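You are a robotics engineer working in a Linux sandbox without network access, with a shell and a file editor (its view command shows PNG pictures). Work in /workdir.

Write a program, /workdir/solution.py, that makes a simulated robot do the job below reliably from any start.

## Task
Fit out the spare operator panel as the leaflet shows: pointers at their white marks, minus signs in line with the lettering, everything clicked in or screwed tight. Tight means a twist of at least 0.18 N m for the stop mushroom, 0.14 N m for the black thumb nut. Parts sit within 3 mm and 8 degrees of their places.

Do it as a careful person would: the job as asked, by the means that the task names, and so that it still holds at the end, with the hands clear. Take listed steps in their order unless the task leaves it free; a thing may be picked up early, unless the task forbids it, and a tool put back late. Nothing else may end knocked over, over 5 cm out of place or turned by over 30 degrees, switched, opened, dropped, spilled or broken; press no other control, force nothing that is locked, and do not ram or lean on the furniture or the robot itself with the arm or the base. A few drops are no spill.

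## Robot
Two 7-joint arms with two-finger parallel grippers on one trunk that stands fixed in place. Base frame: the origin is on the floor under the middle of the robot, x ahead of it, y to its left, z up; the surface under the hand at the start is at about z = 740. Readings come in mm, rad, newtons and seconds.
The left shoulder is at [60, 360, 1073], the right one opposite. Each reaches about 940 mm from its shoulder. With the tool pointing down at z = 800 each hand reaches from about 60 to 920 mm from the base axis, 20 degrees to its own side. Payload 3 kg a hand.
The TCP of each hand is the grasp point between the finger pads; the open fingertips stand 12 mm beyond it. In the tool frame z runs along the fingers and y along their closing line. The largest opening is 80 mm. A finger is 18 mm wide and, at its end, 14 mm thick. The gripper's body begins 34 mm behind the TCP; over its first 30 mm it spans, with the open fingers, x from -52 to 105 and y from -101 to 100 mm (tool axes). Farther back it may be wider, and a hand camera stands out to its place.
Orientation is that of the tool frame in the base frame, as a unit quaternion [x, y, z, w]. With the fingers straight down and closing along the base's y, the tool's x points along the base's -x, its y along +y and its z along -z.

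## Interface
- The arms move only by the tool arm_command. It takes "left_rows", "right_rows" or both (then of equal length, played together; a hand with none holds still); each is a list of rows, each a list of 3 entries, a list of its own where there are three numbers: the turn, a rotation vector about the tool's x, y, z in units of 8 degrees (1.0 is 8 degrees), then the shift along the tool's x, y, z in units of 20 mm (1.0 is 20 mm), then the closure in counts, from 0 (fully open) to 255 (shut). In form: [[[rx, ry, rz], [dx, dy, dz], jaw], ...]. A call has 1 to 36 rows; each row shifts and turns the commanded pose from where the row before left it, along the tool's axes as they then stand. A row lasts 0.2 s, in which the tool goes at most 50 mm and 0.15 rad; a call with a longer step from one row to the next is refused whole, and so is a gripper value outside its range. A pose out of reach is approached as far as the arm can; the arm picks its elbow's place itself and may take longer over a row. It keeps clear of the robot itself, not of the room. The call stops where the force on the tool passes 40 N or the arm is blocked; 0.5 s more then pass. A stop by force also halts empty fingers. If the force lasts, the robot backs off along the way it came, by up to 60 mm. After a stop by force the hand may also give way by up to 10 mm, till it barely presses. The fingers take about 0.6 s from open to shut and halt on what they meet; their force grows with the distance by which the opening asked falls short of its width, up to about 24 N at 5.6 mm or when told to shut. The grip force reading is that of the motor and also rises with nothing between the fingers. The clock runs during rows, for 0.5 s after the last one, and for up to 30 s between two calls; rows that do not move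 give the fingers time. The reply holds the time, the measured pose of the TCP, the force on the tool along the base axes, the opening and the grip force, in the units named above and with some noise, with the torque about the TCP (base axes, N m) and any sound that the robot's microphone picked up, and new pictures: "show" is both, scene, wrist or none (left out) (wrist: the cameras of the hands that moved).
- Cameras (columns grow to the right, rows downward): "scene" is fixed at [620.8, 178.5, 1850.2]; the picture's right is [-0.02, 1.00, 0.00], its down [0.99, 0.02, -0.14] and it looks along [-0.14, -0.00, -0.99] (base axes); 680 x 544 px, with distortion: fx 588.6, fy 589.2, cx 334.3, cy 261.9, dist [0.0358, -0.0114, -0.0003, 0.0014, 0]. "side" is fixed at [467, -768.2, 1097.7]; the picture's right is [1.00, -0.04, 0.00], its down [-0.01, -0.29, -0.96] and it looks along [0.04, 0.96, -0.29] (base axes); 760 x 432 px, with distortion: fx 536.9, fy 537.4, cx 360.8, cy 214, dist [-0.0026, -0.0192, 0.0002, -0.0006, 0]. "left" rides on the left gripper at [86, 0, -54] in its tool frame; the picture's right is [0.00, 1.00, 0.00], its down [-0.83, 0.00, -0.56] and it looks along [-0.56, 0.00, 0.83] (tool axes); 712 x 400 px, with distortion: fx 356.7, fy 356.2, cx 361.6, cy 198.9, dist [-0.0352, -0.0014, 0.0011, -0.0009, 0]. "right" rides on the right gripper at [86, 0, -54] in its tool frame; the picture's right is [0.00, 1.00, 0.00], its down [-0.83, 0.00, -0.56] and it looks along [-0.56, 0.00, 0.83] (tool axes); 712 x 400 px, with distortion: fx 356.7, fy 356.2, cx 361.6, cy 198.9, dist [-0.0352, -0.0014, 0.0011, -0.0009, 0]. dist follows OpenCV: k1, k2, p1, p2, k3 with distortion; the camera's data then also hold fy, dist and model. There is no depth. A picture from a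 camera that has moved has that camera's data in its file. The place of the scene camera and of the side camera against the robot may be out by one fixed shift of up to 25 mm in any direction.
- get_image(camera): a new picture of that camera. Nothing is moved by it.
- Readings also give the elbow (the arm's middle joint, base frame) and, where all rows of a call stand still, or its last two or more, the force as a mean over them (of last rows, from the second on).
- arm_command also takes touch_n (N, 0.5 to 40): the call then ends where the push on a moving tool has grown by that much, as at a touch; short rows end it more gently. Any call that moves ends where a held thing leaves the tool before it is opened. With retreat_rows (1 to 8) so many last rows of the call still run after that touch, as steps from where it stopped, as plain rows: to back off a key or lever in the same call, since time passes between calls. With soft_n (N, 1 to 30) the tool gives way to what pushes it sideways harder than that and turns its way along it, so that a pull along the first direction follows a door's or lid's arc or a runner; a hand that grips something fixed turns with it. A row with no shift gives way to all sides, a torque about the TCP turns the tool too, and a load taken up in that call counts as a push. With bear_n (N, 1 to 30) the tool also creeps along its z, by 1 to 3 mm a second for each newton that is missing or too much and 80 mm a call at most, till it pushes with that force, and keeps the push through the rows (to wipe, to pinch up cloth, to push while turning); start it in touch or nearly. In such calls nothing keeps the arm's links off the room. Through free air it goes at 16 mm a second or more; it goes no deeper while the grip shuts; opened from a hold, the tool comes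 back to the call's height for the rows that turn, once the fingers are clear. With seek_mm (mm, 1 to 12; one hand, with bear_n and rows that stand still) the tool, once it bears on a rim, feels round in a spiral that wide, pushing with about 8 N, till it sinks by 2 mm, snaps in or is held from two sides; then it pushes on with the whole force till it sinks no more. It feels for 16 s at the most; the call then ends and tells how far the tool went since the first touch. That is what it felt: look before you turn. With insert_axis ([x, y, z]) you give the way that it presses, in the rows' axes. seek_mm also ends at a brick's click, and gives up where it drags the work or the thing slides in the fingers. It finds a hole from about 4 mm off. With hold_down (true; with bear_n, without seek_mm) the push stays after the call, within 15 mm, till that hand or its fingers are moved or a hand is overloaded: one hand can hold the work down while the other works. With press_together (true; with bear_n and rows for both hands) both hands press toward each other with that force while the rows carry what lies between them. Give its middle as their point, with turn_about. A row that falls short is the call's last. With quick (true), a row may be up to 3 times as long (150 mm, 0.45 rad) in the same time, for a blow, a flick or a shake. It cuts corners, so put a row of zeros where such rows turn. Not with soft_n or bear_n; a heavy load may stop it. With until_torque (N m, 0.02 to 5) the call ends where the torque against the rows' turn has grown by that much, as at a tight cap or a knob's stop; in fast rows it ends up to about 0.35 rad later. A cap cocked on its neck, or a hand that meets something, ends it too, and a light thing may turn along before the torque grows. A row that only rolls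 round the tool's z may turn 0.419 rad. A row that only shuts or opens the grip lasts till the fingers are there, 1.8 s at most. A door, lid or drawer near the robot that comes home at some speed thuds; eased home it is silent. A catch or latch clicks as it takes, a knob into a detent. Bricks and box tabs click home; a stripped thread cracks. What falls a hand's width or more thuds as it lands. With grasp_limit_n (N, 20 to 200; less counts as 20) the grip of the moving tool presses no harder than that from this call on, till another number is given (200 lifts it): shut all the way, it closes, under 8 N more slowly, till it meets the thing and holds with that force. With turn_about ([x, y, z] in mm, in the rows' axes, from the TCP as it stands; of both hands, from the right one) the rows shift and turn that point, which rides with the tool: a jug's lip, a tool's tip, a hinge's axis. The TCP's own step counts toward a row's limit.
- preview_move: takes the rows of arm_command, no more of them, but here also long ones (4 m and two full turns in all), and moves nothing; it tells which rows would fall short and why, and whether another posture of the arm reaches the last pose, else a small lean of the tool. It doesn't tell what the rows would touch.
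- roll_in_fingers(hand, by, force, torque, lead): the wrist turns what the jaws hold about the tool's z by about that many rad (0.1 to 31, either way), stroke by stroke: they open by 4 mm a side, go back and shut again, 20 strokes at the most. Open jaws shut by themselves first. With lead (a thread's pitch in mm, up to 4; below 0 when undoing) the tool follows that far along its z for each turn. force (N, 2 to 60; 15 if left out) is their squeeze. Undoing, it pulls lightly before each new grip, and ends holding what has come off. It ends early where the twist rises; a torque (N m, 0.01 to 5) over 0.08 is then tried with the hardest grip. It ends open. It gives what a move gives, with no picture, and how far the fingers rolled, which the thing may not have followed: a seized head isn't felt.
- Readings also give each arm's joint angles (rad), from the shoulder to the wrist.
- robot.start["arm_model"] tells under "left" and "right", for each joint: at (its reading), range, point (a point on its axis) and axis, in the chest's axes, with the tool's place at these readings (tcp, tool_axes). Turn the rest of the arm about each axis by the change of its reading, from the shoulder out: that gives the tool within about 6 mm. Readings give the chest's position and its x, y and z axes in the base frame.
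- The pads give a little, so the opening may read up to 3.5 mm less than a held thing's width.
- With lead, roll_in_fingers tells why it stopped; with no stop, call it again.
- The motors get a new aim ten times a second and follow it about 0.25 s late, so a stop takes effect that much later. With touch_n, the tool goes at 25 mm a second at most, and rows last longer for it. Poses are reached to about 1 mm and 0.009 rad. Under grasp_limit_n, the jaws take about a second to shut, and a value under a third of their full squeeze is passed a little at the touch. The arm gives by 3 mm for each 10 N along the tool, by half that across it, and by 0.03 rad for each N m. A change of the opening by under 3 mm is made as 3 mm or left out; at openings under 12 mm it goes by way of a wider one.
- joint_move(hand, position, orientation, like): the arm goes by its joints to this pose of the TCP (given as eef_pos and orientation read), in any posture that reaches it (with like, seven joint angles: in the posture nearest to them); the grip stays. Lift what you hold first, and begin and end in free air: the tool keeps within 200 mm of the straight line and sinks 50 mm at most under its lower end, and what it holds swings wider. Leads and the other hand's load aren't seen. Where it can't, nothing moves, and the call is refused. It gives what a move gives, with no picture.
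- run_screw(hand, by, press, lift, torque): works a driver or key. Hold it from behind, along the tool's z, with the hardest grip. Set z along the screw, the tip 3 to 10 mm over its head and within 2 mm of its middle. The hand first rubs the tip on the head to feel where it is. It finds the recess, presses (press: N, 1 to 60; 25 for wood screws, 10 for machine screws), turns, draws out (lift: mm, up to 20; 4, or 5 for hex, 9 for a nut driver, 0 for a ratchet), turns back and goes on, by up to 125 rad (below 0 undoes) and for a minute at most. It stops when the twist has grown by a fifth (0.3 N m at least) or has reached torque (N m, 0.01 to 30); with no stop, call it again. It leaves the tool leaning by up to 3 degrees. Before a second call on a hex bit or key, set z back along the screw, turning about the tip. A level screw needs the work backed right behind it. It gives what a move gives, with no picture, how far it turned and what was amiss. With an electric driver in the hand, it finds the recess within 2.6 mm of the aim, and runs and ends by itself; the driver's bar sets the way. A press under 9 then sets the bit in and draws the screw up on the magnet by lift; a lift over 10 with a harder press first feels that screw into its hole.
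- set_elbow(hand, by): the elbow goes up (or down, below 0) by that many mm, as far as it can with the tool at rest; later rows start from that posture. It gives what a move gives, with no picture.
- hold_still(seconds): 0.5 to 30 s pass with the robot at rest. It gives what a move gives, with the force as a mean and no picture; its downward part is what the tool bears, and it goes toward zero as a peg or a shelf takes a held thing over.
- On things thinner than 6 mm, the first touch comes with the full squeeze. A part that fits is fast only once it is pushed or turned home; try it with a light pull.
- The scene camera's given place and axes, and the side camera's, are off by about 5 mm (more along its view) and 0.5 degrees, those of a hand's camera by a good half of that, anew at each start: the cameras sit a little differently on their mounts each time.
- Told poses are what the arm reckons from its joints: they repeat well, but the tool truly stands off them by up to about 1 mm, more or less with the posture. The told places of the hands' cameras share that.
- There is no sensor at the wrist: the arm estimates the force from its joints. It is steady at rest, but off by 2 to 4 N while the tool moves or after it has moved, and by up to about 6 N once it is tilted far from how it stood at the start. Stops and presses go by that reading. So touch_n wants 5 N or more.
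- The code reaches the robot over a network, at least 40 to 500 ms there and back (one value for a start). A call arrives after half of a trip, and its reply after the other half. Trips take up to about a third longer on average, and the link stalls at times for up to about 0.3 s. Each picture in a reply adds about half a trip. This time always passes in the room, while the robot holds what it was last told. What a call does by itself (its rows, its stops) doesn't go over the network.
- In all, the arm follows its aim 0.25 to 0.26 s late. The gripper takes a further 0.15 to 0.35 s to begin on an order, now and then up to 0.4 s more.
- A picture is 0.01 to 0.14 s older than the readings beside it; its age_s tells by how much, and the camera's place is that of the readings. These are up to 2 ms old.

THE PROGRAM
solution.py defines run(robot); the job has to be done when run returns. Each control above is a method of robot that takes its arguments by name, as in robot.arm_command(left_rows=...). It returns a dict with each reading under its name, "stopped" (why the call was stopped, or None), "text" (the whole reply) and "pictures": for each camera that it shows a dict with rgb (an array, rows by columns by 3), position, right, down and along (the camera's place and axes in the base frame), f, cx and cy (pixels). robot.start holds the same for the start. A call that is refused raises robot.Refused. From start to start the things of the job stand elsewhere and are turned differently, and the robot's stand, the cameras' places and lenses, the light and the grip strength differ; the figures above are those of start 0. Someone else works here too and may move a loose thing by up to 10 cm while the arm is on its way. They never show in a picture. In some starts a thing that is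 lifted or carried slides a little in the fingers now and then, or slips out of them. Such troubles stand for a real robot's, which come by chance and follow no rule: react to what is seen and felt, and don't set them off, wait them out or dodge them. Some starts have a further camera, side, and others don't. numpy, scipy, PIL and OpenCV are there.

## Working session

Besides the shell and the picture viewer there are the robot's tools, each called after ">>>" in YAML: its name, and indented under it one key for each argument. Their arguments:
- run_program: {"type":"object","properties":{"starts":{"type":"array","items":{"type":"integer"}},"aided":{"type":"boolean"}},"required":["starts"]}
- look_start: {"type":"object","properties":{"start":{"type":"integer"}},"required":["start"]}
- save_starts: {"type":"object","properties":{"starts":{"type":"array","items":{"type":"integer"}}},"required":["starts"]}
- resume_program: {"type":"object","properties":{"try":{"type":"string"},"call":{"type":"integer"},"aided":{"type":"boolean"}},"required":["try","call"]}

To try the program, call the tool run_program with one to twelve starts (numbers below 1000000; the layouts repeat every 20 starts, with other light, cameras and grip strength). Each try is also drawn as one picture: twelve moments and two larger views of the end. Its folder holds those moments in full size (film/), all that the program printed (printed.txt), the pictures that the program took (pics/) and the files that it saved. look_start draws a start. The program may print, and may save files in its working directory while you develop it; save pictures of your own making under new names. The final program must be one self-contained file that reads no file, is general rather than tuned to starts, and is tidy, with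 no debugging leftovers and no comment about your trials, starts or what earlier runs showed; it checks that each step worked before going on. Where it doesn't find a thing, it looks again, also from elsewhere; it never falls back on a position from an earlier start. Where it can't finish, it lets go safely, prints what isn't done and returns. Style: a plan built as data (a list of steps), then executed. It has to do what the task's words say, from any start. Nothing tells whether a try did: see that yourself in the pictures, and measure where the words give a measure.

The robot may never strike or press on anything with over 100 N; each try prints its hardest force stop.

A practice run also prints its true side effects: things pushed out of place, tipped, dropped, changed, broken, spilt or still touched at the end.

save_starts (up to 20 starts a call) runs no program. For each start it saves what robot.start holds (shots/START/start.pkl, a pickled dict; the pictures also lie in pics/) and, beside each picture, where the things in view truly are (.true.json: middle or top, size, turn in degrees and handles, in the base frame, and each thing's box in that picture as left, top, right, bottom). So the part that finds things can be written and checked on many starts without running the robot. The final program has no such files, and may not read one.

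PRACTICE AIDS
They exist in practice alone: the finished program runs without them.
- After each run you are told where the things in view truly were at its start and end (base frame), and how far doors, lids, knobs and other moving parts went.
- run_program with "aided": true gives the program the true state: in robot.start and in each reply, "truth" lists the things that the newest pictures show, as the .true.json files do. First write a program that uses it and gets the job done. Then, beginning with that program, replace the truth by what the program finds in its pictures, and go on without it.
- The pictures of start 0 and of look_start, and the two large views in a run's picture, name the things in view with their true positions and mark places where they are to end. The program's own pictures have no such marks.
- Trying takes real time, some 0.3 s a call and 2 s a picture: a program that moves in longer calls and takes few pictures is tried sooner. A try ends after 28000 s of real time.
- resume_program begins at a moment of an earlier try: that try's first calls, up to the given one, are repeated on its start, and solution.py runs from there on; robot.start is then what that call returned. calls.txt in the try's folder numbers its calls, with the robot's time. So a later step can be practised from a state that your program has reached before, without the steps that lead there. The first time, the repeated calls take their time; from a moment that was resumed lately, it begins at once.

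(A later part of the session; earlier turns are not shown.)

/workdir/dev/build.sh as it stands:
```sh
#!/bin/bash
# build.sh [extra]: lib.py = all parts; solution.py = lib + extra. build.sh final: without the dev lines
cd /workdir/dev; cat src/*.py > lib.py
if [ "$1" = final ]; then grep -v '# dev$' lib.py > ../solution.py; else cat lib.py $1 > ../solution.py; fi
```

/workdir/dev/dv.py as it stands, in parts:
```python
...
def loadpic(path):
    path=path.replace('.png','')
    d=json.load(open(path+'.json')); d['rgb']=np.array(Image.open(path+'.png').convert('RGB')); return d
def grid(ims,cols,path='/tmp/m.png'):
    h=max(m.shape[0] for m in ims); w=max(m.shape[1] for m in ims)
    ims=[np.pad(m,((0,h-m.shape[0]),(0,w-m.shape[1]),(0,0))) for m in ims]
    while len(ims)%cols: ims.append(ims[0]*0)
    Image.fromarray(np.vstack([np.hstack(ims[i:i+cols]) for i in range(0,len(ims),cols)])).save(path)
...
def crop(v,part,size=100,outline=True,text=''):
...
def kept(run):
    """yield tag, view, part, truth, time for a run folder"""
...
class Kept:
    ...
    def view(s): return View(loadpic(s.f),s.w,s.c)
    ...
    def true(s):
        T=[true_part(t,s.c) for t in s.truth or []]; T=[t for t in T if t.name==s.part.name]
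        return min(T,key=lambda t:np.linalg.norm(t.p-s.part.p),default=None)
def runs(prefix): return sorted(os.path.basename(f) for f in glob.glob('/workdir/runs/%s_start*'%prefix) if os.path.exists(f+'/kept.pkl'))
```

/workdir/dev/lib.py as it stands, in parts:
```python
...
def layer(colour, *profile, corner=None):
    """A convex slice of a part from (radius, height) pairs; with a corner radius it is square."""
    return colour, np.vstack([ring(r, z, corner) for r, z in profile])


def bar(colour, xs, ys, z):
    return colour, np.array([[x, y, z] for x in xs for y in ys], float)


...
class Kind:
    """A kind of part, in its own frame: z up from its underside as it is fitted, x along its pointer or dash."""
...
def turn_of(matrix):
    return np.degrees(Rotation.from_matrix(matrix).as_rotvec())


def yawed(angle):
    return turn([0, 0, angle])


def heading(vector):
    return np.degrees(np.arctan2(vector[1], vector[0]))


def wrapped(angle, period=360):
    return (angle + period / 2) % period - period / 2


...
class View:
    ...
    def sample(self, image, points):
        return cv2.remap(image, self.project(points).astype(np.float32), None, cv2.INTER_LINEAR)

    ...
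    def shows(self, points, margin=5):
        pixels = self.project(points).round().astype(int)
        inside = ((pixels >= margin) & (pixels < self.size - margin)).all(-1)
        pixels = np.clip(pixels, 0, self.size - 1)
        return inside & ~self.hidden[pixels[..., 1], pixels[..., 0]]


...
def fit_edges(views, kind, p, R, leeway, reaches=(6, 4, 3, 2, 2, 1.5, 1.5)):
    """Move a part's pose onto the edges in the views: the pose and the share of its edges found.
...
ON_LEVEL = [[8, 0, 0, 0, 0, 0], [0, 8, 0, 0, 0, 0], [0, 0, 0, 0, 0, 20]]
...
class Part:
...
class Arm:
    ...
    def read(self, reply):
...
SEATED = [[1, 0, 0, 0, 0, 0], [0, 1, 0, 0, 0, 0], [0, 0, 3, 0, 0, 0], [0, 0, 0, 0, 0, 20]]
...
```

```bash
cd /workdir/dev; export OMP_NUM_THREADS=1 OPENBLAS_NUM_THREADS=1; ./build.sh; cat > t_knob2.py <<'E'
from dv import *
import lib
K=[k for r in runs('018')+runs('017') for k in kept(r) if k.part.name=='knob' and k.tag in('near','sight','home') and k.true is not None and np.linalg.norm(k.true.p-k.part.p)<4]
print(len(K))
def model(rt,w,x0,x1,h,rb=10,sk=14,side=False):
    sh=[layer("black",(sk,0),(sk,2.5)),layer("black",(rb,2.5),(rt,h)),bar("light mark",(x0,x1),(-w,w),h+.1)]
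    return Kind("black",sh,20,17,13,period=360,side=103.6)
for args in [(10,1,0,9.6,19),(9.3,1.7,0,9.4,19),(9.3,1.5,0,9.4,19),(9.6,1.6,0,9.6,19),(9.6,1.6,0,9.6,18),(10,1.6,0,10,18),(9.6,1.6,-0.5,9.6,18.5),(9.6,1.6,0.5,9.6,18.5)]:
    kind=model(*args); out={}
    for k in K:
        p,R,sh=fit_edges([k.view],kind,k.part.p,k.part.R,SEATED if k.tag=='home' else ON_LEVEL)
        out.setdefault(k.tag,[]).append([turn_of(k.true.R@R.T)[2],sh,*(p-k.true.p)])
    print(args,' | '.join('%s yaw rms %.1f max %.1f share %.2f pos %.2f'%(t,np.sqrt((np.array(o)[:,0]**2).mean()),abs(np.array(o)[:,0]).max(),np.array(o)[:,1].mean(),np.array(o)[:,2:4].std()) for t,o in out.items()))
E
python t_knob2.py; grep -h "roll" ../runs/018_start[12469]/printed.txt | cut -c1-220 | head -24
```

```text
68
(10, 1, 0, 9.6, 19) sight yaw rms 5.6 max 9.8 share 0.71 pos 0.67 | near yaw rms 4.6 max 7.5 share 0.65 pos 0.70 | home yaw rms 5.1 max 15.3 share 0.77 pos 0.83
(9.3, 1.7, 0, 9.4, 19) sight yaw rms 1.5 max 3.4 share 0.93 pos 0.65 | near yaw rms 3.3 max 8.3 share 0.70 pos 0.68 | home yaw rms 5.5 max 21.3 share 0.88 pos 0.66
(9.3, 1.5, 0, 9.4, 19) sight yaw rms 2.1 max 5.5 share 0.93 pos 0.65 | near yaw rms 3.3 max 7.7 share 0.70 pos 0.68 | home yaw rms 5.0 max 18.9 share 0.87 pos 0.66
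(9.6, 1.6, 0, 9.6, 19) sight yaw rms 1.7 max 5.3 share 0.90 pos 0.66 | near yaw rms 3.4 max 11.2 share 0.73 pos 0.68 | home yaw rms 5.5 max 20.6 share 0.86 pos 0.59
(9.6, 1.6, 0, 9.6, 18) sight yaw rms 2.6 max 8.3 share 0.95 pos 0.65 | near yaw rms 6.4 max 13.1 share 0.78 pos 0.72 | home yaw rms 6.3 max 18.7 share 0.89 pos 0.48
(10, 1.6, 0, 10, 18) sight yaw rms 2.6 max 4.4 share 0.92 pos 0.65 | near yaw rms 7.4 max 13.9 share 0.76 pos 0.70 | home yaw rms 6.2 max 17.2 share 0.87 pos 0.67
(9.6, 1.6, -0.5, 9.6, 18.5) sight yaw rms 1.6 max 4.4 share 0.94 pos 0.65 | near yaw rms 5.1 max 8.6 share 0.76 pos 0.68 | home yaw rms 5.6 max 18.7 share 0.90 pos 0.62
(9.6, 1.6, 0.5, 9.6, 18.5) sight yaw rms 1.7 max 5.3 share 0.92 pos 0.65 | near yaw rms 5.0 max 9.1 share 0.78 pos 0.68 | home yaw rms 5.6 max 18.4 share 0.91 pos 0.62
   roll [ 0.4  0.7 -0.5] ['fingers rolled: 6.301'] [-0.1  0.7  0.5  1.8 -0.5  0.8 -2.2]
   roll [ 0.8  0.5 -2. ] ['fingers rolled: 6.301'] [-0.1  0.8  0.5  1.8 -0.5  0.8 -2.2]
   roll [ 0.6  0.9 -1. ] ['fingers rolled: 6.301'] [-0.1  0.8  0.6  1.8 -0.5  0.8 -2.2]
   roll [0.1 0.7 0.3] ['fingers rolled: 0.017'] [-0.2  0.8  0.6  1.8 -0.6  0.8 -2.4]
   roll [-0.   0.8 -0.8] ['fingers rolled: 6.301'] [ 0.3  0.9  0.6  1.6 -0.6  0.9 -2.1]
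   roll [-0.6  0.9 -1.4] ['fingers rolled: 6.301'] [ 0.3  0.9  0.6  1.6 -0.6  0.9 -2.1]
   roll [ 0.5  0.8 -1.4] ['fingers rolled: 6.301'] [ 0.3  0.9  0.6  1.6 -0.6  0.9 -2.2]
   roll [-0.3  0.9 -0.7] ['fingers rolled: 6.301'] [ 0.3  0.9  0.6  1.6 -0.6  0.9 -2.2]
   roll [ 0.2  0.9 -1.8] ['fingers rolled: 6.301'] [ 0.3  0.9  0.6  1.6 -0.6  0.9 -2.2]
   roll [ 0.4  0.8 -1.3] ['fingers rolled: 6.301'] [ 0.3  0.9  0.6  1.6 -0.6  0.9 -2.2]
   roll [-0.   0.8  0.3] ['fingers rolled: 0.035'] [ 0.3  0.9  0.6  1.6 -0.6  0.9 -2.3]
   roll [-0.1  1.2 -1.4] ['fingers rolled: 6.301'] [-2.2 -0.8  2.4  1.8  0.7  0.8 -2.5]
   roll [-0.5  0.9 -1.8] ['fingers rolled: 6.301'] [-2.1 -0.9  2.3  1.8  0.9  0.9 -2.6]
   roll [-0.5  1.1 -1. ] ['fingers rolled: 6.301'] [-2.  -0.9  2.2  1.8  0.9  0.9 -2.7]
   roll [-1.   0.9 -0.2] ['fingers rolled: 0.035'] [-2.  -0.9  2.2  1.8  0.9  0.9 -2.8]
   roll [-0.2  0.9 -0.2] ['fingers rolled: 6.301'] [-1.7 -1.   2.2  1.7  0.9  1.  -2.4]
   roll [-0.5  1.  -1.6] ['fingers rolled: 6.301'] [-1.7 -1.   2.2  1.7  0.9  1.  -2.5]
   roll [-0.4  1.2  0.6] ['fingers rolled: 6.301'] [-1.7 -1.   2.2  1.7  0.9  1.  -2.5]
   roll [ 0.   1.2 -1.4] ['fingers rolled: 6.301'] [-1.7 -1.   2.2  1.7  0.9  1.  -2.5]
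   roll [-0.2  1.2 -0.8] ['fingers rolled: 6.301'] [-1.7 -1.   2.2  1.7  0.9  1.  -2.6]
   roll [ 0.2  1.  -0.9] ['fingers rolled: 5.515'] [-1.6 -1.1  2.   1.7  1.1  1.1 -0.6]
   roll [-0.9 -1.  -0.6] ['fingers rolled: 6.301'] [-0.1  0.7  0.6  1.9 -0.6  0.7 -1.8]
   roll [-0.7 -0.8 -1.8] ['fingers rolled: 6.301'] [-0.1  0.7  0.6  1.9 -0.5  0.7 -1.8]
   roll [-0.9 -1.  -2.2] ['fingers rolled: 6.301'] [-0.   0.7  0.5  1.9 -0.5  0.7 -1.9]
```

```bash
cd /workdir/dev; export OMP_NUM_THREADS=1 OPENBLAS_NUM_THREADS=1; cat > t_knob2.py <<'E'
from dv import *
import lib
K=[k for r in runs('018')+runs('017') for k in kept(r) if k.part.name=='knob' and k.tag in('near','sight','home') and k.true is not None and np.linalg.norm(k.true.p-k.part.p)<4]
kind=Kind("black",[layer("black",(14,0),(14,2.5)),layer("black",(10,2.5),(9.5,18)),bar("light mark",(0,9.5),(-1.6,1.6),18.1)],20,17,13,period=360,side=103.6)
def pointer(view,p,rad=8.3,soft=0.3):
    xy=np.mgrid[-9:9:.25,-9:9:.25].reshape(2,-1).T
    pts=np.c_[xy,np.full(len(xy),kind.height)]+p
    ok=(np.hypot(*xy.T)<rad)&view.shows(pts,1)
    xy=xy[ok]; grey=view.sample(view.rgb.mean(2).astype(np.float32),pts[ok][None])[0]
    def misfit(x):
        u,v=(xy@yawed(x[0])[:2,:2]-x[1:3]).T
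        A=np.c_[expit((1.6-abs(v))/soft)*expit(u/soft),np.ones(len(xy)),xy]
        s=np.linalg.lstsq(A,grey,rcond=None)[0]; s[0]=max(s[0],0)
        return A@s-grey
    x0=min(([a,0,0] for a in range(0,360,10)),key=lambda x:(misfit(x)**2).sum())
    f=least_squares(misfit,x0,x_scale=[10,1,1],diff_step=None)
    return f.x,1-2*f.cost/(grey.var()*len(grey)),ok.sum()
from scipy.special import expit
for rad,soft in ((8.3,.3),(8.8,.3),(7.8,.3),(8.3,.2)):
    out={}; t=time.time()
    for k in K:
        p0=k.part.p+[0,0,1*(k.tag=='home')]
        p,R,sh=fit_edges([k.view],kind,p0,k.part.R,ON_LEVEL)
        x,q,n=pointer(k.view,p,rad,soft)
        out.setdefault(k.tag,[]).append([wrapped(heading(k.true.R[:,0])-x[0]),q,x[1],x[2],sh])
    print(rad,soft,time.time()-t)
    for t,o in out.items():
        o=np.array(o); print('  ',t,'mean %.1f rms %.1f max %.1f q min %.2f'%(o[:,0].mean(),np.sqrt((o[:,0]**2).mean()),abs(o[:,0]).max(),o[:,1].min()),o[:,2:].mean(0),o[:,2:].std(0))
E
python t_knob2.py
```

```text
8.3 0.3 3.558037042617798
   sight mean -0.1 rms 0.5 max 1.0 q min 0.94 [-0.28  0.08  0.95] [0.41 0.31 0.05]
   near mean -0.1 rms 0.7 max 1.3 q min 0.88 [0.06 0.2  0.76] [1.12 0.89 0.07]
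   home mean -0.0 rms 0.4 max 0.7 q min 0.91 [-0.16  0.02  0.89] [0.6  0.5  0.05]
8.8 0.3 2.5447750091552734
   sight mean -0.0 rms 0.4 max 0.9 q min 0.88 [-0.28  0.09  0.95] [0.41 0.31 0.05]
   near mean -0.2 rms 0.7 max 1.3 q min 0.82 [0.05 0.2  0.76] [1.12 0.89 0.07]
   home mean 0.0 rms 0.4 max 0.8 q min 0.86 [-0.17  0.02  0.89] [0.61 0.5  0.05]
7.8 0.3 2.3084423542022705
   sight mean -0.1 rms 0.5 max 1.2 q min 0.94 [-0.28  0.08  0.95] [0.41 0.32 0.05]
   near mean -0.1 rms 0.7 max 1.4 q min 0.93 [0.06 0.2  0.76] [1.11 0.89 0.07]
   home mean -0.0 rms 0.4 max 0.7 q min 0.91 [-0.16  0.01  0.89] [0.6  0.5  0.05]
8.3 0.2 2.4725985527038574
   sight mean -0.1 rms 0.5 max 1.0 q min 0.96 [-0.28  0.08  0.95] [0.41 0.31 0.05]
   near mean -0.1 rms 0.7 max 1.3 q min 0.89 [0.05 0.2  0.76] [1.12 0.89 0.07]
   home mean 0.0 rms 0.4 max 0.7 q min 0.93 [-0.17  0.01  0.89] [0.6  0.5  0.05]
```

```bash
cd /workdir/dev; export OMP_NUM_THREADS=1 OPENBLAS_NUM_THREADS=1; python - <<'E'
s=open('t_knob2.py').read()
s=s[:s.index('for rad,soft')]+'''
for h,rt,rb,sk,hs in ((18,9.5,10,14,2.5),(18.5,9.5,10,14,2.5),(19,9.5,10,14,2.5),(19,9.2,10,14,2.5),(19,9.2,10,14,1.5),(18.5,9.2,10,14,2),(19.5,9.2,10,14,2)):
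    kind=Kind("black",[layer("black",(sk,0),(sk,hs)),layer("black",(rb,hs),(rt,h)),bar("light mark",(0,rt),(-1.6,1.6),h+.1)],20,17,13,period=360,side=103.6)
    out={}
    for k in K:
        p0=k.part.p+[0,0,1*(k.tag=='home')]
        p,R,sh=fit_edges([k.view],kind,p0,k.true.R,ON_LEVEL)
        x,q,n=pointer(k.view,p,8,.25)
        d=(p-k.view.eye)[:2]; d/=np.linalg.norm(d)
        out.setdefault(k.tag,[]).append([wrapped(heading(k.true.R[:,0])-x[0]),(yawed(x[0])[:2,:2]@x[1:])@d,(p-k.true.p)[:2]@d,sh])
    print(h,rt,rb,sk,hs,[(t,np.mean(o,0)[1:]) for t,o in out.items()])
'''
open('t_knob3.py','w').write(s)
E
python t_knob3.py
```

```text
18 9.5 10 14 2.5 [('sight', array([0.44, 0.6 , 0.95])), ('near', array([1.36, 0.79, 0.79])), ('home', array([ 0.72, -0.09,  0.89]))]
18.5 9.5 10 14 2.5 [('sight', array([0.19, 0.55, 0.94])), ('near', array([0.79, 0.71, 0.83])), ('home', array([ 0.32, -0.09,  0.85]))]
19 9.5 10 14 2.5 [('sight', array([-0.1 ,  0.56,  0.91])), ('near', array([0.15, 0.7 , 0.74])), ('home', array([-0.11, -0.08,  0.8 ]))]
19 9.2 10 14 2.5 [('sight', array([-0.11,  0.56,  0.93])), ('near', array([0.14, 0.71, 0.75])), ('home', array([-0.1 , -0.09,  0.81]))]
19 9.2 10 14 1.5 [('sight', array([-0.14,  0.6 ,  0.93])), ('near', array([0.13, 0.72, 0.68])), ('home', array([-0.12, -0.07,  0.81]))]
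18.5 9.2 10 14 2 [('sight', array([0.13, 0.62, 0.94])), ('near', array([0.73, 0.77, 0.81])), ('home', array([ 0.3 , -0.08,  0.89]))]
19.5 9.2 10 14 2 [('sight', array([-0.4 ,  0.57,  0.9 ])), ('near', array([-0.46,  0.65,  0.65])), ('home', array([-0.54, -0.07,  0.77]))]
```

```bash
cd /workdir/dev; cat t_plan.py t_none.py; ls ../pics | head -30
```

```text
from dv import *
from multiprocessing import Pool
import os
cv2.setNumThreads(1)
class Rb: pass
def setup(k):
    d=next(datasets([k])); rb=Rb(); rb.start=pickle.load(open('../shots/%d/start.pkl'%k,'rb'))
    arms=[Arm(rb,s) for s in ('left','right')]
    for a in arms: a.adopt(d['C'][a.side])
    room=Room(); S=[Scene(v) for v in d['V']]
    if not os.path.exists('/tmp/inv%d.pkl'%k): pickle.dump([(f.name,f.p,f.R) for f in distinct([f for s in S for f in s.find(KINDS)],[s.name for s in PLAN])],open('/tmp/inv%d.pkl'%k,'wb'))
    room.loose=[Part(*a) for a in pickle.load(open('/tmp/inv%d.pkl'%k,'rb'))]
    for s in S: room.map_back(s)
    return d,arms,room
def one(k):
    d,arms,room=setup(k); out='%d n%d:'%(k,len(room.loose)); tmax=0
    U,V=np.meshgrid(np.arange(400,60,-4.),np.arange(720,-720,-4.),indexing='ij'); P=np.stack([U,V,0*U-46],-1); acc=np.zeros(U.shape+(3,),np.uint8)
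    for i in (3,7,0,4): v=d['V'][i]; m=v.shows(P); acc[m]=v.sample(v.rgb,P)[m]
    for y,f,l in zip(COLUMNS,room.front,room.leaning): cv2.circle(acc,(int((720-y)/4),int((400-f)/4)),1,(0,255,0) if l else (255,0,0),-1)
    for step in PLAN:
        for it in range(4):
            t=time.time(); part=min([p for p in room.loose if p.name==step.name],key=lambda p:np.linalg.norm(p.p-step.home.p))
            m=choose(room,arms,part,step); tmax=max(tmax,time.time()-t)
            cost,g,arm,gf=(m.cost,m.grasp,m.arm,m.goals) if m else (np.inf,0,0,0)
            if cost==np.inf: out+=' [%s NONE %s]'%(step.name,part.middle.round()[:2]); room.loose.remove(part); break
            c,pl=Planner(room,arm,part).place(g,part,gf(g)); room.loose.remove(part)
            seated=np.allclose(pl.goal.p,step.home.p)
            if pl.goal.level<0: out+=' [%s MOVE %s%s c%.0f p%.0f w%.0f d%.1f]'%(step.name,part.middle[:2].round().astype(int).tolist(),arm.side[0],cost,pitch_of(g.R),g.width,g.doubt)
            elif not seated: out+=' tip%s%.0f/%.0f'%(arm.side[0],pitch_of(pl.R),cost)
            elif pitch_of(g.R)>1 or cost>4: out+=' (%s c%.1f p%.0f s%.1f)'%(step.name,cost,pitch_of(g.R),pl.short)
            if seated: room.fitted.append(step.home); break
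            room.loose.append(pl.goal)
    return out+' t%.1f'%tmax,acc
if __name__=='__main__':
    R=Pool(2).map(one,list(map(int,sys.argv[1:])) or range(20),1)
    for r in R: print(r[0])
    grid([r[1] for r in R],4)
from t_plan import *
ims=[]
for k,name in [(6,'green lens'),(7,'red lens'),(9,'orange lens'),(14,'orange lens'),(16,'orange lens'),(18,'red lens'),(15,'hand wheel'),(19,'plus keycap')]:
    d,arms,room=setup(k)
    i=[s.name for s in PLAN].index(name)
    for s in PLAN[:i]:
        room.loose.remove(next(p for p in room.loose if p.name==s.name)); room.fitted.append(s.home)
    part=max([p for p in room.loose if p.name==name],key=lambda p:p.p[0] if name!='plus keycap' else -abs(p.p[0]-117))
    print(k,name,part.middle.round(),'axis %.0f'%heading(part.R[:,2]),'yaw %.0f'%heading(part.R[:,0]),'front',room.front[np.argmin(abs(COLUMNS-part.p[1]))], 'origin',arms[0].calibration.origin.round())
    rows=[]
    for g in grasps(part):
        f=FINGER+[0,(g.width+PICK_PLAY)/2,0]; P=np.vstack([f,f*[1,-1,1],HAND_BODY])@g.R.T+g.p
        tips=np.arange(len(P))<2*len(f); P[tips,2]=np.maximum(P[tips,2],TABLE+7)
        gp=room.gaps(P,part); names=['post%d'%i for i in range(len(POSTS))]+[p.name for p in room.loose+room.fitted if p is not part]+['panel','feet','table','back']
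        m=[min(a.margin(g.p,g.R),a.margin(g.p+100*UP,g.R)) for a in arms]
        rows.append((min(gp.min(),max(m)*100),'   yaw %.0f pitch %.0f w%.0f gap %.1f %s margins %.2f %.2f'%(heading(-g.R[:,0]*[1,1,0]) if 1 else 0,-np.degrees(np.arcsin(g.R[2,0])),g.width,gp.min(),names[gp.argmin()],*m)))
    for r in sorted(rows,key=lambda r:-r[0])[:4]: print(r[1])
    U,V=np.meshgrid(np.arange(130,-130,-1.)+part.middle[0],np.arange(150,-150,-1.)+part.middle[1],indexing='ij'); P=np.stack([U,V,0*U-36],-1)
    v=max(d['V'],key=lambda v:v.shows(P).mean()+v.shows(part.middle[None])[0]); ims.append(v.sample(v.rgb,P))
grid(ims,4)
```

View /workdir/runs/018_start2/film.png

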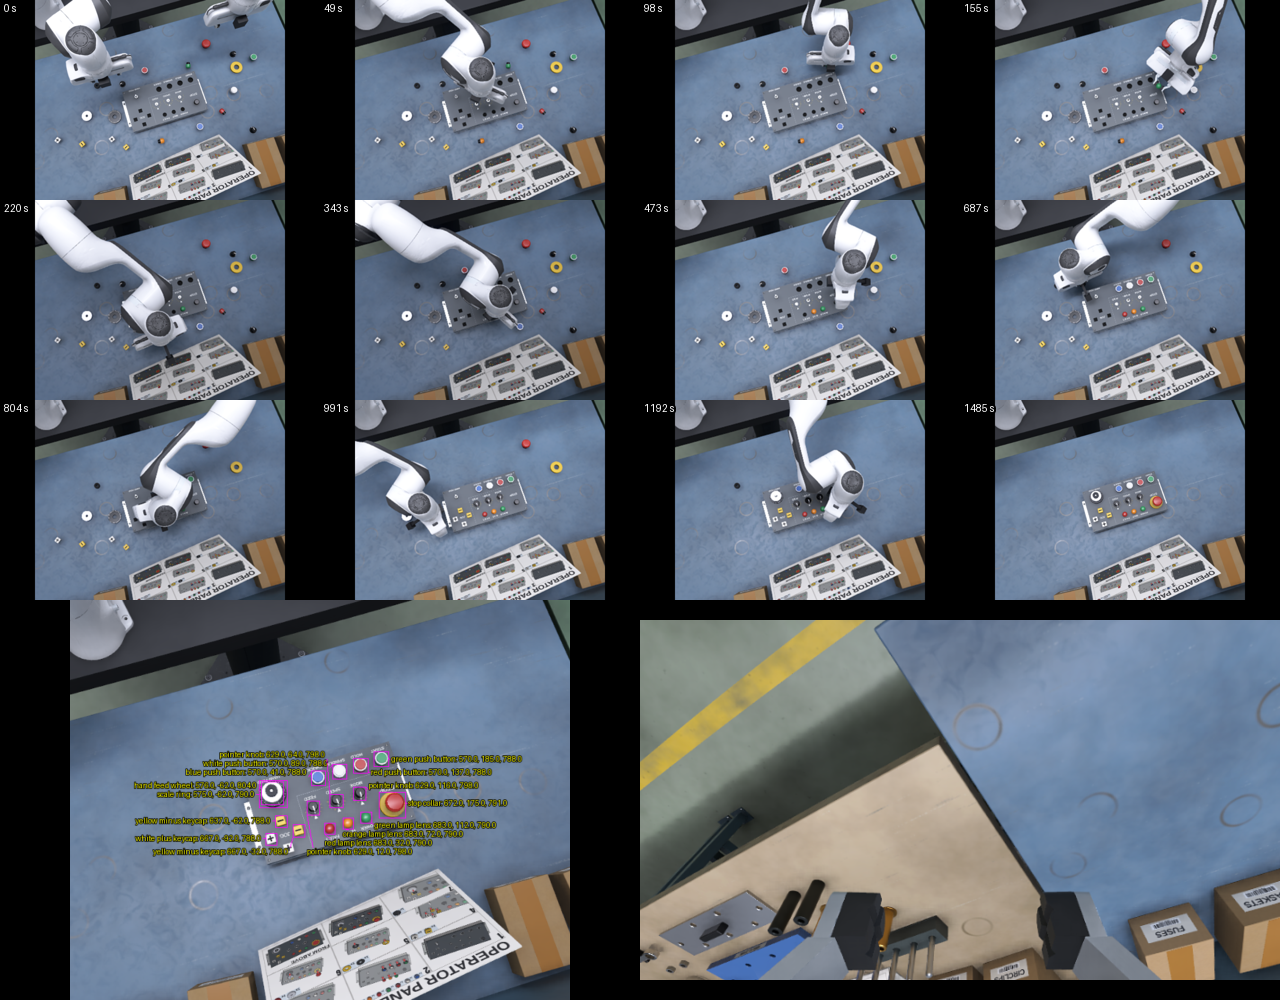

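```bash
cd /workdir/dev; ls ../runs/002*/pics ../runs/003*/pics | head -30; ls -la ../runs/018_start2/film | head -5
```

```text
../runs/002_start0/pics:
000_left.json
000_left.png
000_right.json
000_right.png
000_scene.json
000_scene.png
000_side.json
000_side.png
002_left.json
002_left.png
003_left.json
003_left.png
005_left.json
005_left.png
006_left.json
006_left.png
007_left.json
007_left.png
009_left.json
009_left.png

../runs/003_start0/pics:
000_left.json
000_left.png
000_right.json
000_right.png
000_scene.json
000_scene.png
000_side.json
total 2824
drwxr-xr-x 2 agent agent   4096 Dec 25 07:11 .
drwxr-xr-x 4 agent agent   4096 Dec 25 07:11 ..
-rw-r--r-- 1 agent agent 250073 Jan  1  1970 00_0s.png
-rw-r--r-- 1 agent agent 243361 Jan  1  1970 01_49s.png
```

```bash
cd /workdir/dev; python - <<'E'
from dv import *
fs=sorted(glob.glob('../runs/002_start0/pics/*left.png'))
ims=[]
for f in fs:
    im=cv2.resize(loadpic(f)['rgb'],None,fx=.4,fy=.4,interpolation=cv2.INTER_AREA); cv2.putText(im,f[-12:-9],(3,14),0,.5,(255,255,0),1); ims.append(im)
grid(ims[:20],5)
E
```

```text
(no output)
```

View /tmp/m.png

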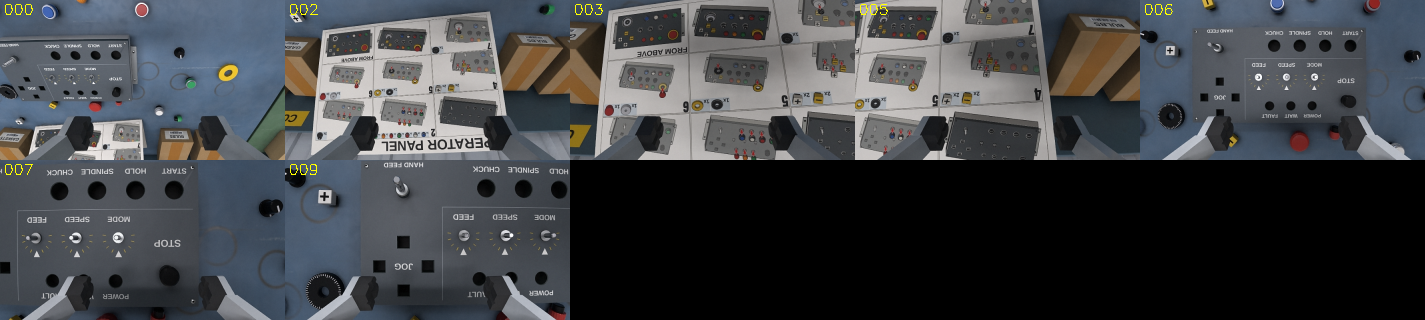

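```bash
cd /workdir; grep -h -A14 "STEP \(thumb\|stop mush\|hand wh\|scale\|stop col\)" runs/018_start[12469]/printed.txt | grep "STEP\|   in \|seek" | cut -c1-90 | awk '/STEP/{n=$2 $3} !/STEP/{print n, $0}' | sort | cut -c1-110; grep -c "   press" runs/018_start*/printed.txt; grep -h "   in " runs/018_start[12469]/printed.txt | awk '{print $(NF-2)}' | sort -n | tr '\n' ' '
```

```text
handwheel    in [ 0.8 -0.   1.2] [0.2 2.7 7.4] underside 10.8 short 0.0
handwheel    in [ 1.  -0.9  0.1] [2.1 0.  1.8] underside 9.7 short 0.0
handwheel    in [-0.2 -0.6 25.9] [-2.1 -0.7 -0.4] underside 35.5 short 0.0
handwheel    in [-0.3  0.5 26.1] [-3.2  1.7 -1.9] underside 35.7 short 0.0
handwheel    in [-0.4  0.9  0.2] [0.5 0.4 0.2] underside 9.8 short 0.0
handwheel    seek [-0.9 -0.7  0.4] [-2.5 -2.3  2. ] ce the first touch: [-0.7, 0.0, -25.6]
handwheel    seek [-1.2  0.6  0.5] [-0.4  1.6 -0.4] 411]
scalering    in [ 0.5 -1.3  0.1] [-0.1 -2.8  0.9] underside 0.1 short 0.0
scalering    in [ 0.9 -0.4 -0. ] [-1.3 -3.7  0.6] underside -0.0 short 0.0
scalering    in [ 0.9 -0.5  7.7] [ 2.1 -0.5 -0.1] underside 7.7 short 0.0
scalering    in [-0.1  0.2  0.3] [2.8 3.2 2. ] underside 0.3 short 0.0
scalering    in [0.3 0.7 0.6] [2.8 2.9 1.5] underside 0.6 short 0.0
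stopcollar    in [ 1.  -0.   0.3] [-0.2  1.3  3.4] underside 0.3 short 0.0
stopcollar    in [-0.1  0.4 -0.2] [-0.2  3.5  0. ] underside -0.2 short 0.0
stopcollar    in [-0.1 -0.   0.6] [3.2 1.  1.8] underside 0.6 short 0.0
stopcollar    in [-0.2  0.9  0.3] [0.7 3.  1.7] underside 0.3 short 0.0
stopcollar    in [0.1 0.4 0.2] [-2.1  0.4  3.2] underside 0.2 short 0.0
stopmushroom    in [ 0.1 -0.4  7.9] [-4.7 -2.7  5.8] underside 17.9 short 0.0
stopmushroom    in [ 0.8 -0.3  5.1] [ 0.2 -0.6  4.4] underside 15.1 short 0.0
stopmushroom    in [-0.3  0.6  4.7] [-2.7  3.4  5.9] underside 14.7 short 0.0
stopmushroom    in [0.4 0.  4.8] [-0.7 -0.6  0.9] underside 14.8 short 0.0
stopmushroom    in [0.6 0.6 7.6] [-0.9  3.5  7.5] underside 17.6 short 0.0
stopmushroom    seek [-0.4 -1.8  4.6] [-0.7  0.6  1.5] ce the first touch: [-0.7, -1.2, -3.1]
stopmushroom    seek [0.1 2.  4.3] [0.8 0.7 0.8] 4.538, -1.571]
thumbnut    in [ 0.7 -0.   8.4] [-2.3  0.1  3.3] underside 34.0 short 0.0
thumbnut    in [-0.2  0.1 11.2] [ 0.9 -1.7  2.4] underside 36.8 short 0.0
thumbnut    in [-0.3 -0.7  8.2] [ 0.8 -0.5  1.8] underside 33.8 short 0.0
thumbnut    in [-1.1  0.7  8.3] [-3.8  2.9  5.4] underside 33.9 short 0.0
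thumbnut    in [0.4 0.7 8.4] [-0.9  1.9  2.9] underside 34.0 short 0.0
thumbnut    seek [-1.4 -1.5  8.3] [-1.2 -2.1  2.5] ce the first touch: [-1.1, -1.5, -2.5]
runs/018_start1/printed.txt:0
runs/018_start14/printed.txt:0
runs/018_start2/printed.txt:0
runs/018_start4/printed.txt:0
runs/018_start5/printed.txt:0
runs/018_start6/printed.txt:0
runs/018_start7/printed.txt:0
runs/018_start9/printed.txt:0
-10.0 -9.9 -9.8 -9.7 -9.7 -9.6 -9.5 -9.0 -8.5 -7.8 -7.6 -7.5 -7.4 -7.1 -7.0 -7.0 -6.5 -6.4 -6.0 -5.8 -5.8 -5.6 -5.4 -5.4 -5.3 -5.3 -5.2 -5.0 -2.7 -2.7 -2.4 -2.3 -2.3 -2.3 -2.2 -2.2 -2.1 -2.0 -2.0 -1.9 -1.9 -1.9 -1.8 -1.7 -1.7 -1.7 -1.4 -1.4 -1.4 -1.3 -1.1 -1.1 -0.2 -0.0 0.0 0.1 0.2 0.2 0.3 0.3 0.3 0.3 0.6 0.6 4.1 5.0 5.3 5.8 7.7 9.7 9.8 10.8 12.6 12.8 12.9 12.9 13.1 13.6 13.6 13.8 13.9 14.0 14.3 14.7 14.8 15.1 17.6 17.9 33.8 33.9 34.0 34.0 35.5 35.7 36.8 
```

```bash
cd /workdir/dev; export OMP_NUM_THREADS=1 OPENBLAS_NUM_THREADS=1; cat > t_a.py <<'E'
from dv import *
K=[k for r in runs('018') for k in kept(r) if 'button' in k.part.name and k.true is not None and np.linalg.norm(k.true.p-k.part.p)<4]
ims=[]
for tag in ('near','hold','home'):
    for k in [k for k in K if k.tag==tag][::7][:4]:
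        p,R,sh=fit_edges([k.view],k.part.kind,k.part.p,k.part.R,ON_LEVEL)
        ims.append(crop(k.view,Part(k.part.name,p,R),500,text='%s %.2f'%(tag,sh))[100:400,100:400])
grid(ims,4)
E
python t_a.py
```

```text
(no output)
```

View /tmp/m.png

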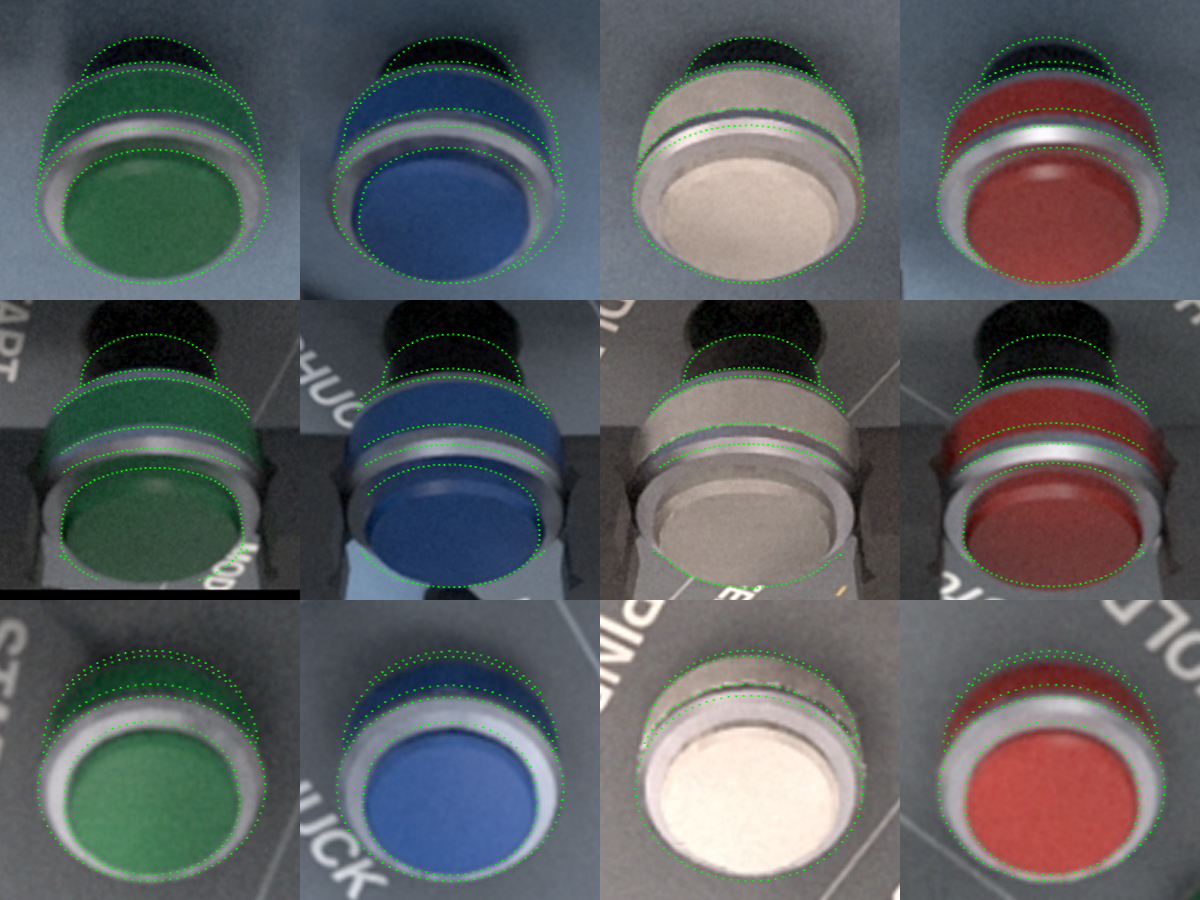

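```bash
cd /workdir/dev; export OMP_NUM_THREADS=1 OPENBLAS_NUM_THREADS=1; cat > t_a.py <<'E'
from dv import *
K=[k for r in runs('018') for k in kept(r) if 'button' in k.part.name and k.true is not None and np.linalg.norm(k.true.p-k.part.p)<4]
K=[k for k in K if k.tag in('near','home','sight')][::3]
def model(c,x):
    s,b0,b1,zt,rt,h,rc,r=x
    return Kind(c,[layer("black",(9.3,0),(10.5,1.2),(10.5,s)),layer("steel",(r,s),(r,s+b0)),layer(c,(r,s+b0),(r,s+b1)),layer("steel",(r,s+b1),(r,s+zt-1),(rt,s+zt)),layer("white",(rt,s+zt)),layer(c,(rc,s+zt+.1),(rc,s+h))],30,26,18)
def score(x):
    out=[]
    for k in K:
        p=k.part.p.copy()
        if k.tag=='home': p[2]=-x[0]
        out.append(fit_edges([k.view],model(k.part.kind.colour,x),p,k.part.R,ON_LEVEL[:2],(4,3,2,1.5))[2])
    return np.mean(out)
x=np.array([12,1.5,9,12,15,15,11.4,15.]); best=score(x); print(len(K),best)
for d in (.8,.8,.4,.2):
    for i in range(8):
        for s in (-d,d):
            y=x.copy(); y[i]+=s; v=score(y)
            if v>best+.002: x,best=y,v; break
    print(x,best)
E
time python t_a.py
```

```text
26 0.5403257814246006
[12.   0.7  9.8 11.2 15.  15.  10.6 14.2] 0.663282810753215
[12.  -0.1 10.6 11.2 15.  15.  10.6 14.2] 0.6862746397451794
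[12.  -0.5 10.6 10.8 15.  15.  11.  14.2] 0.7320772431156024
[12.  -0.3 10.6 11.  15.  15.  11.  14.2] 0.7412269098358085
real	0m16.144s
user	0m15.964s
sys	0m0.123s
```

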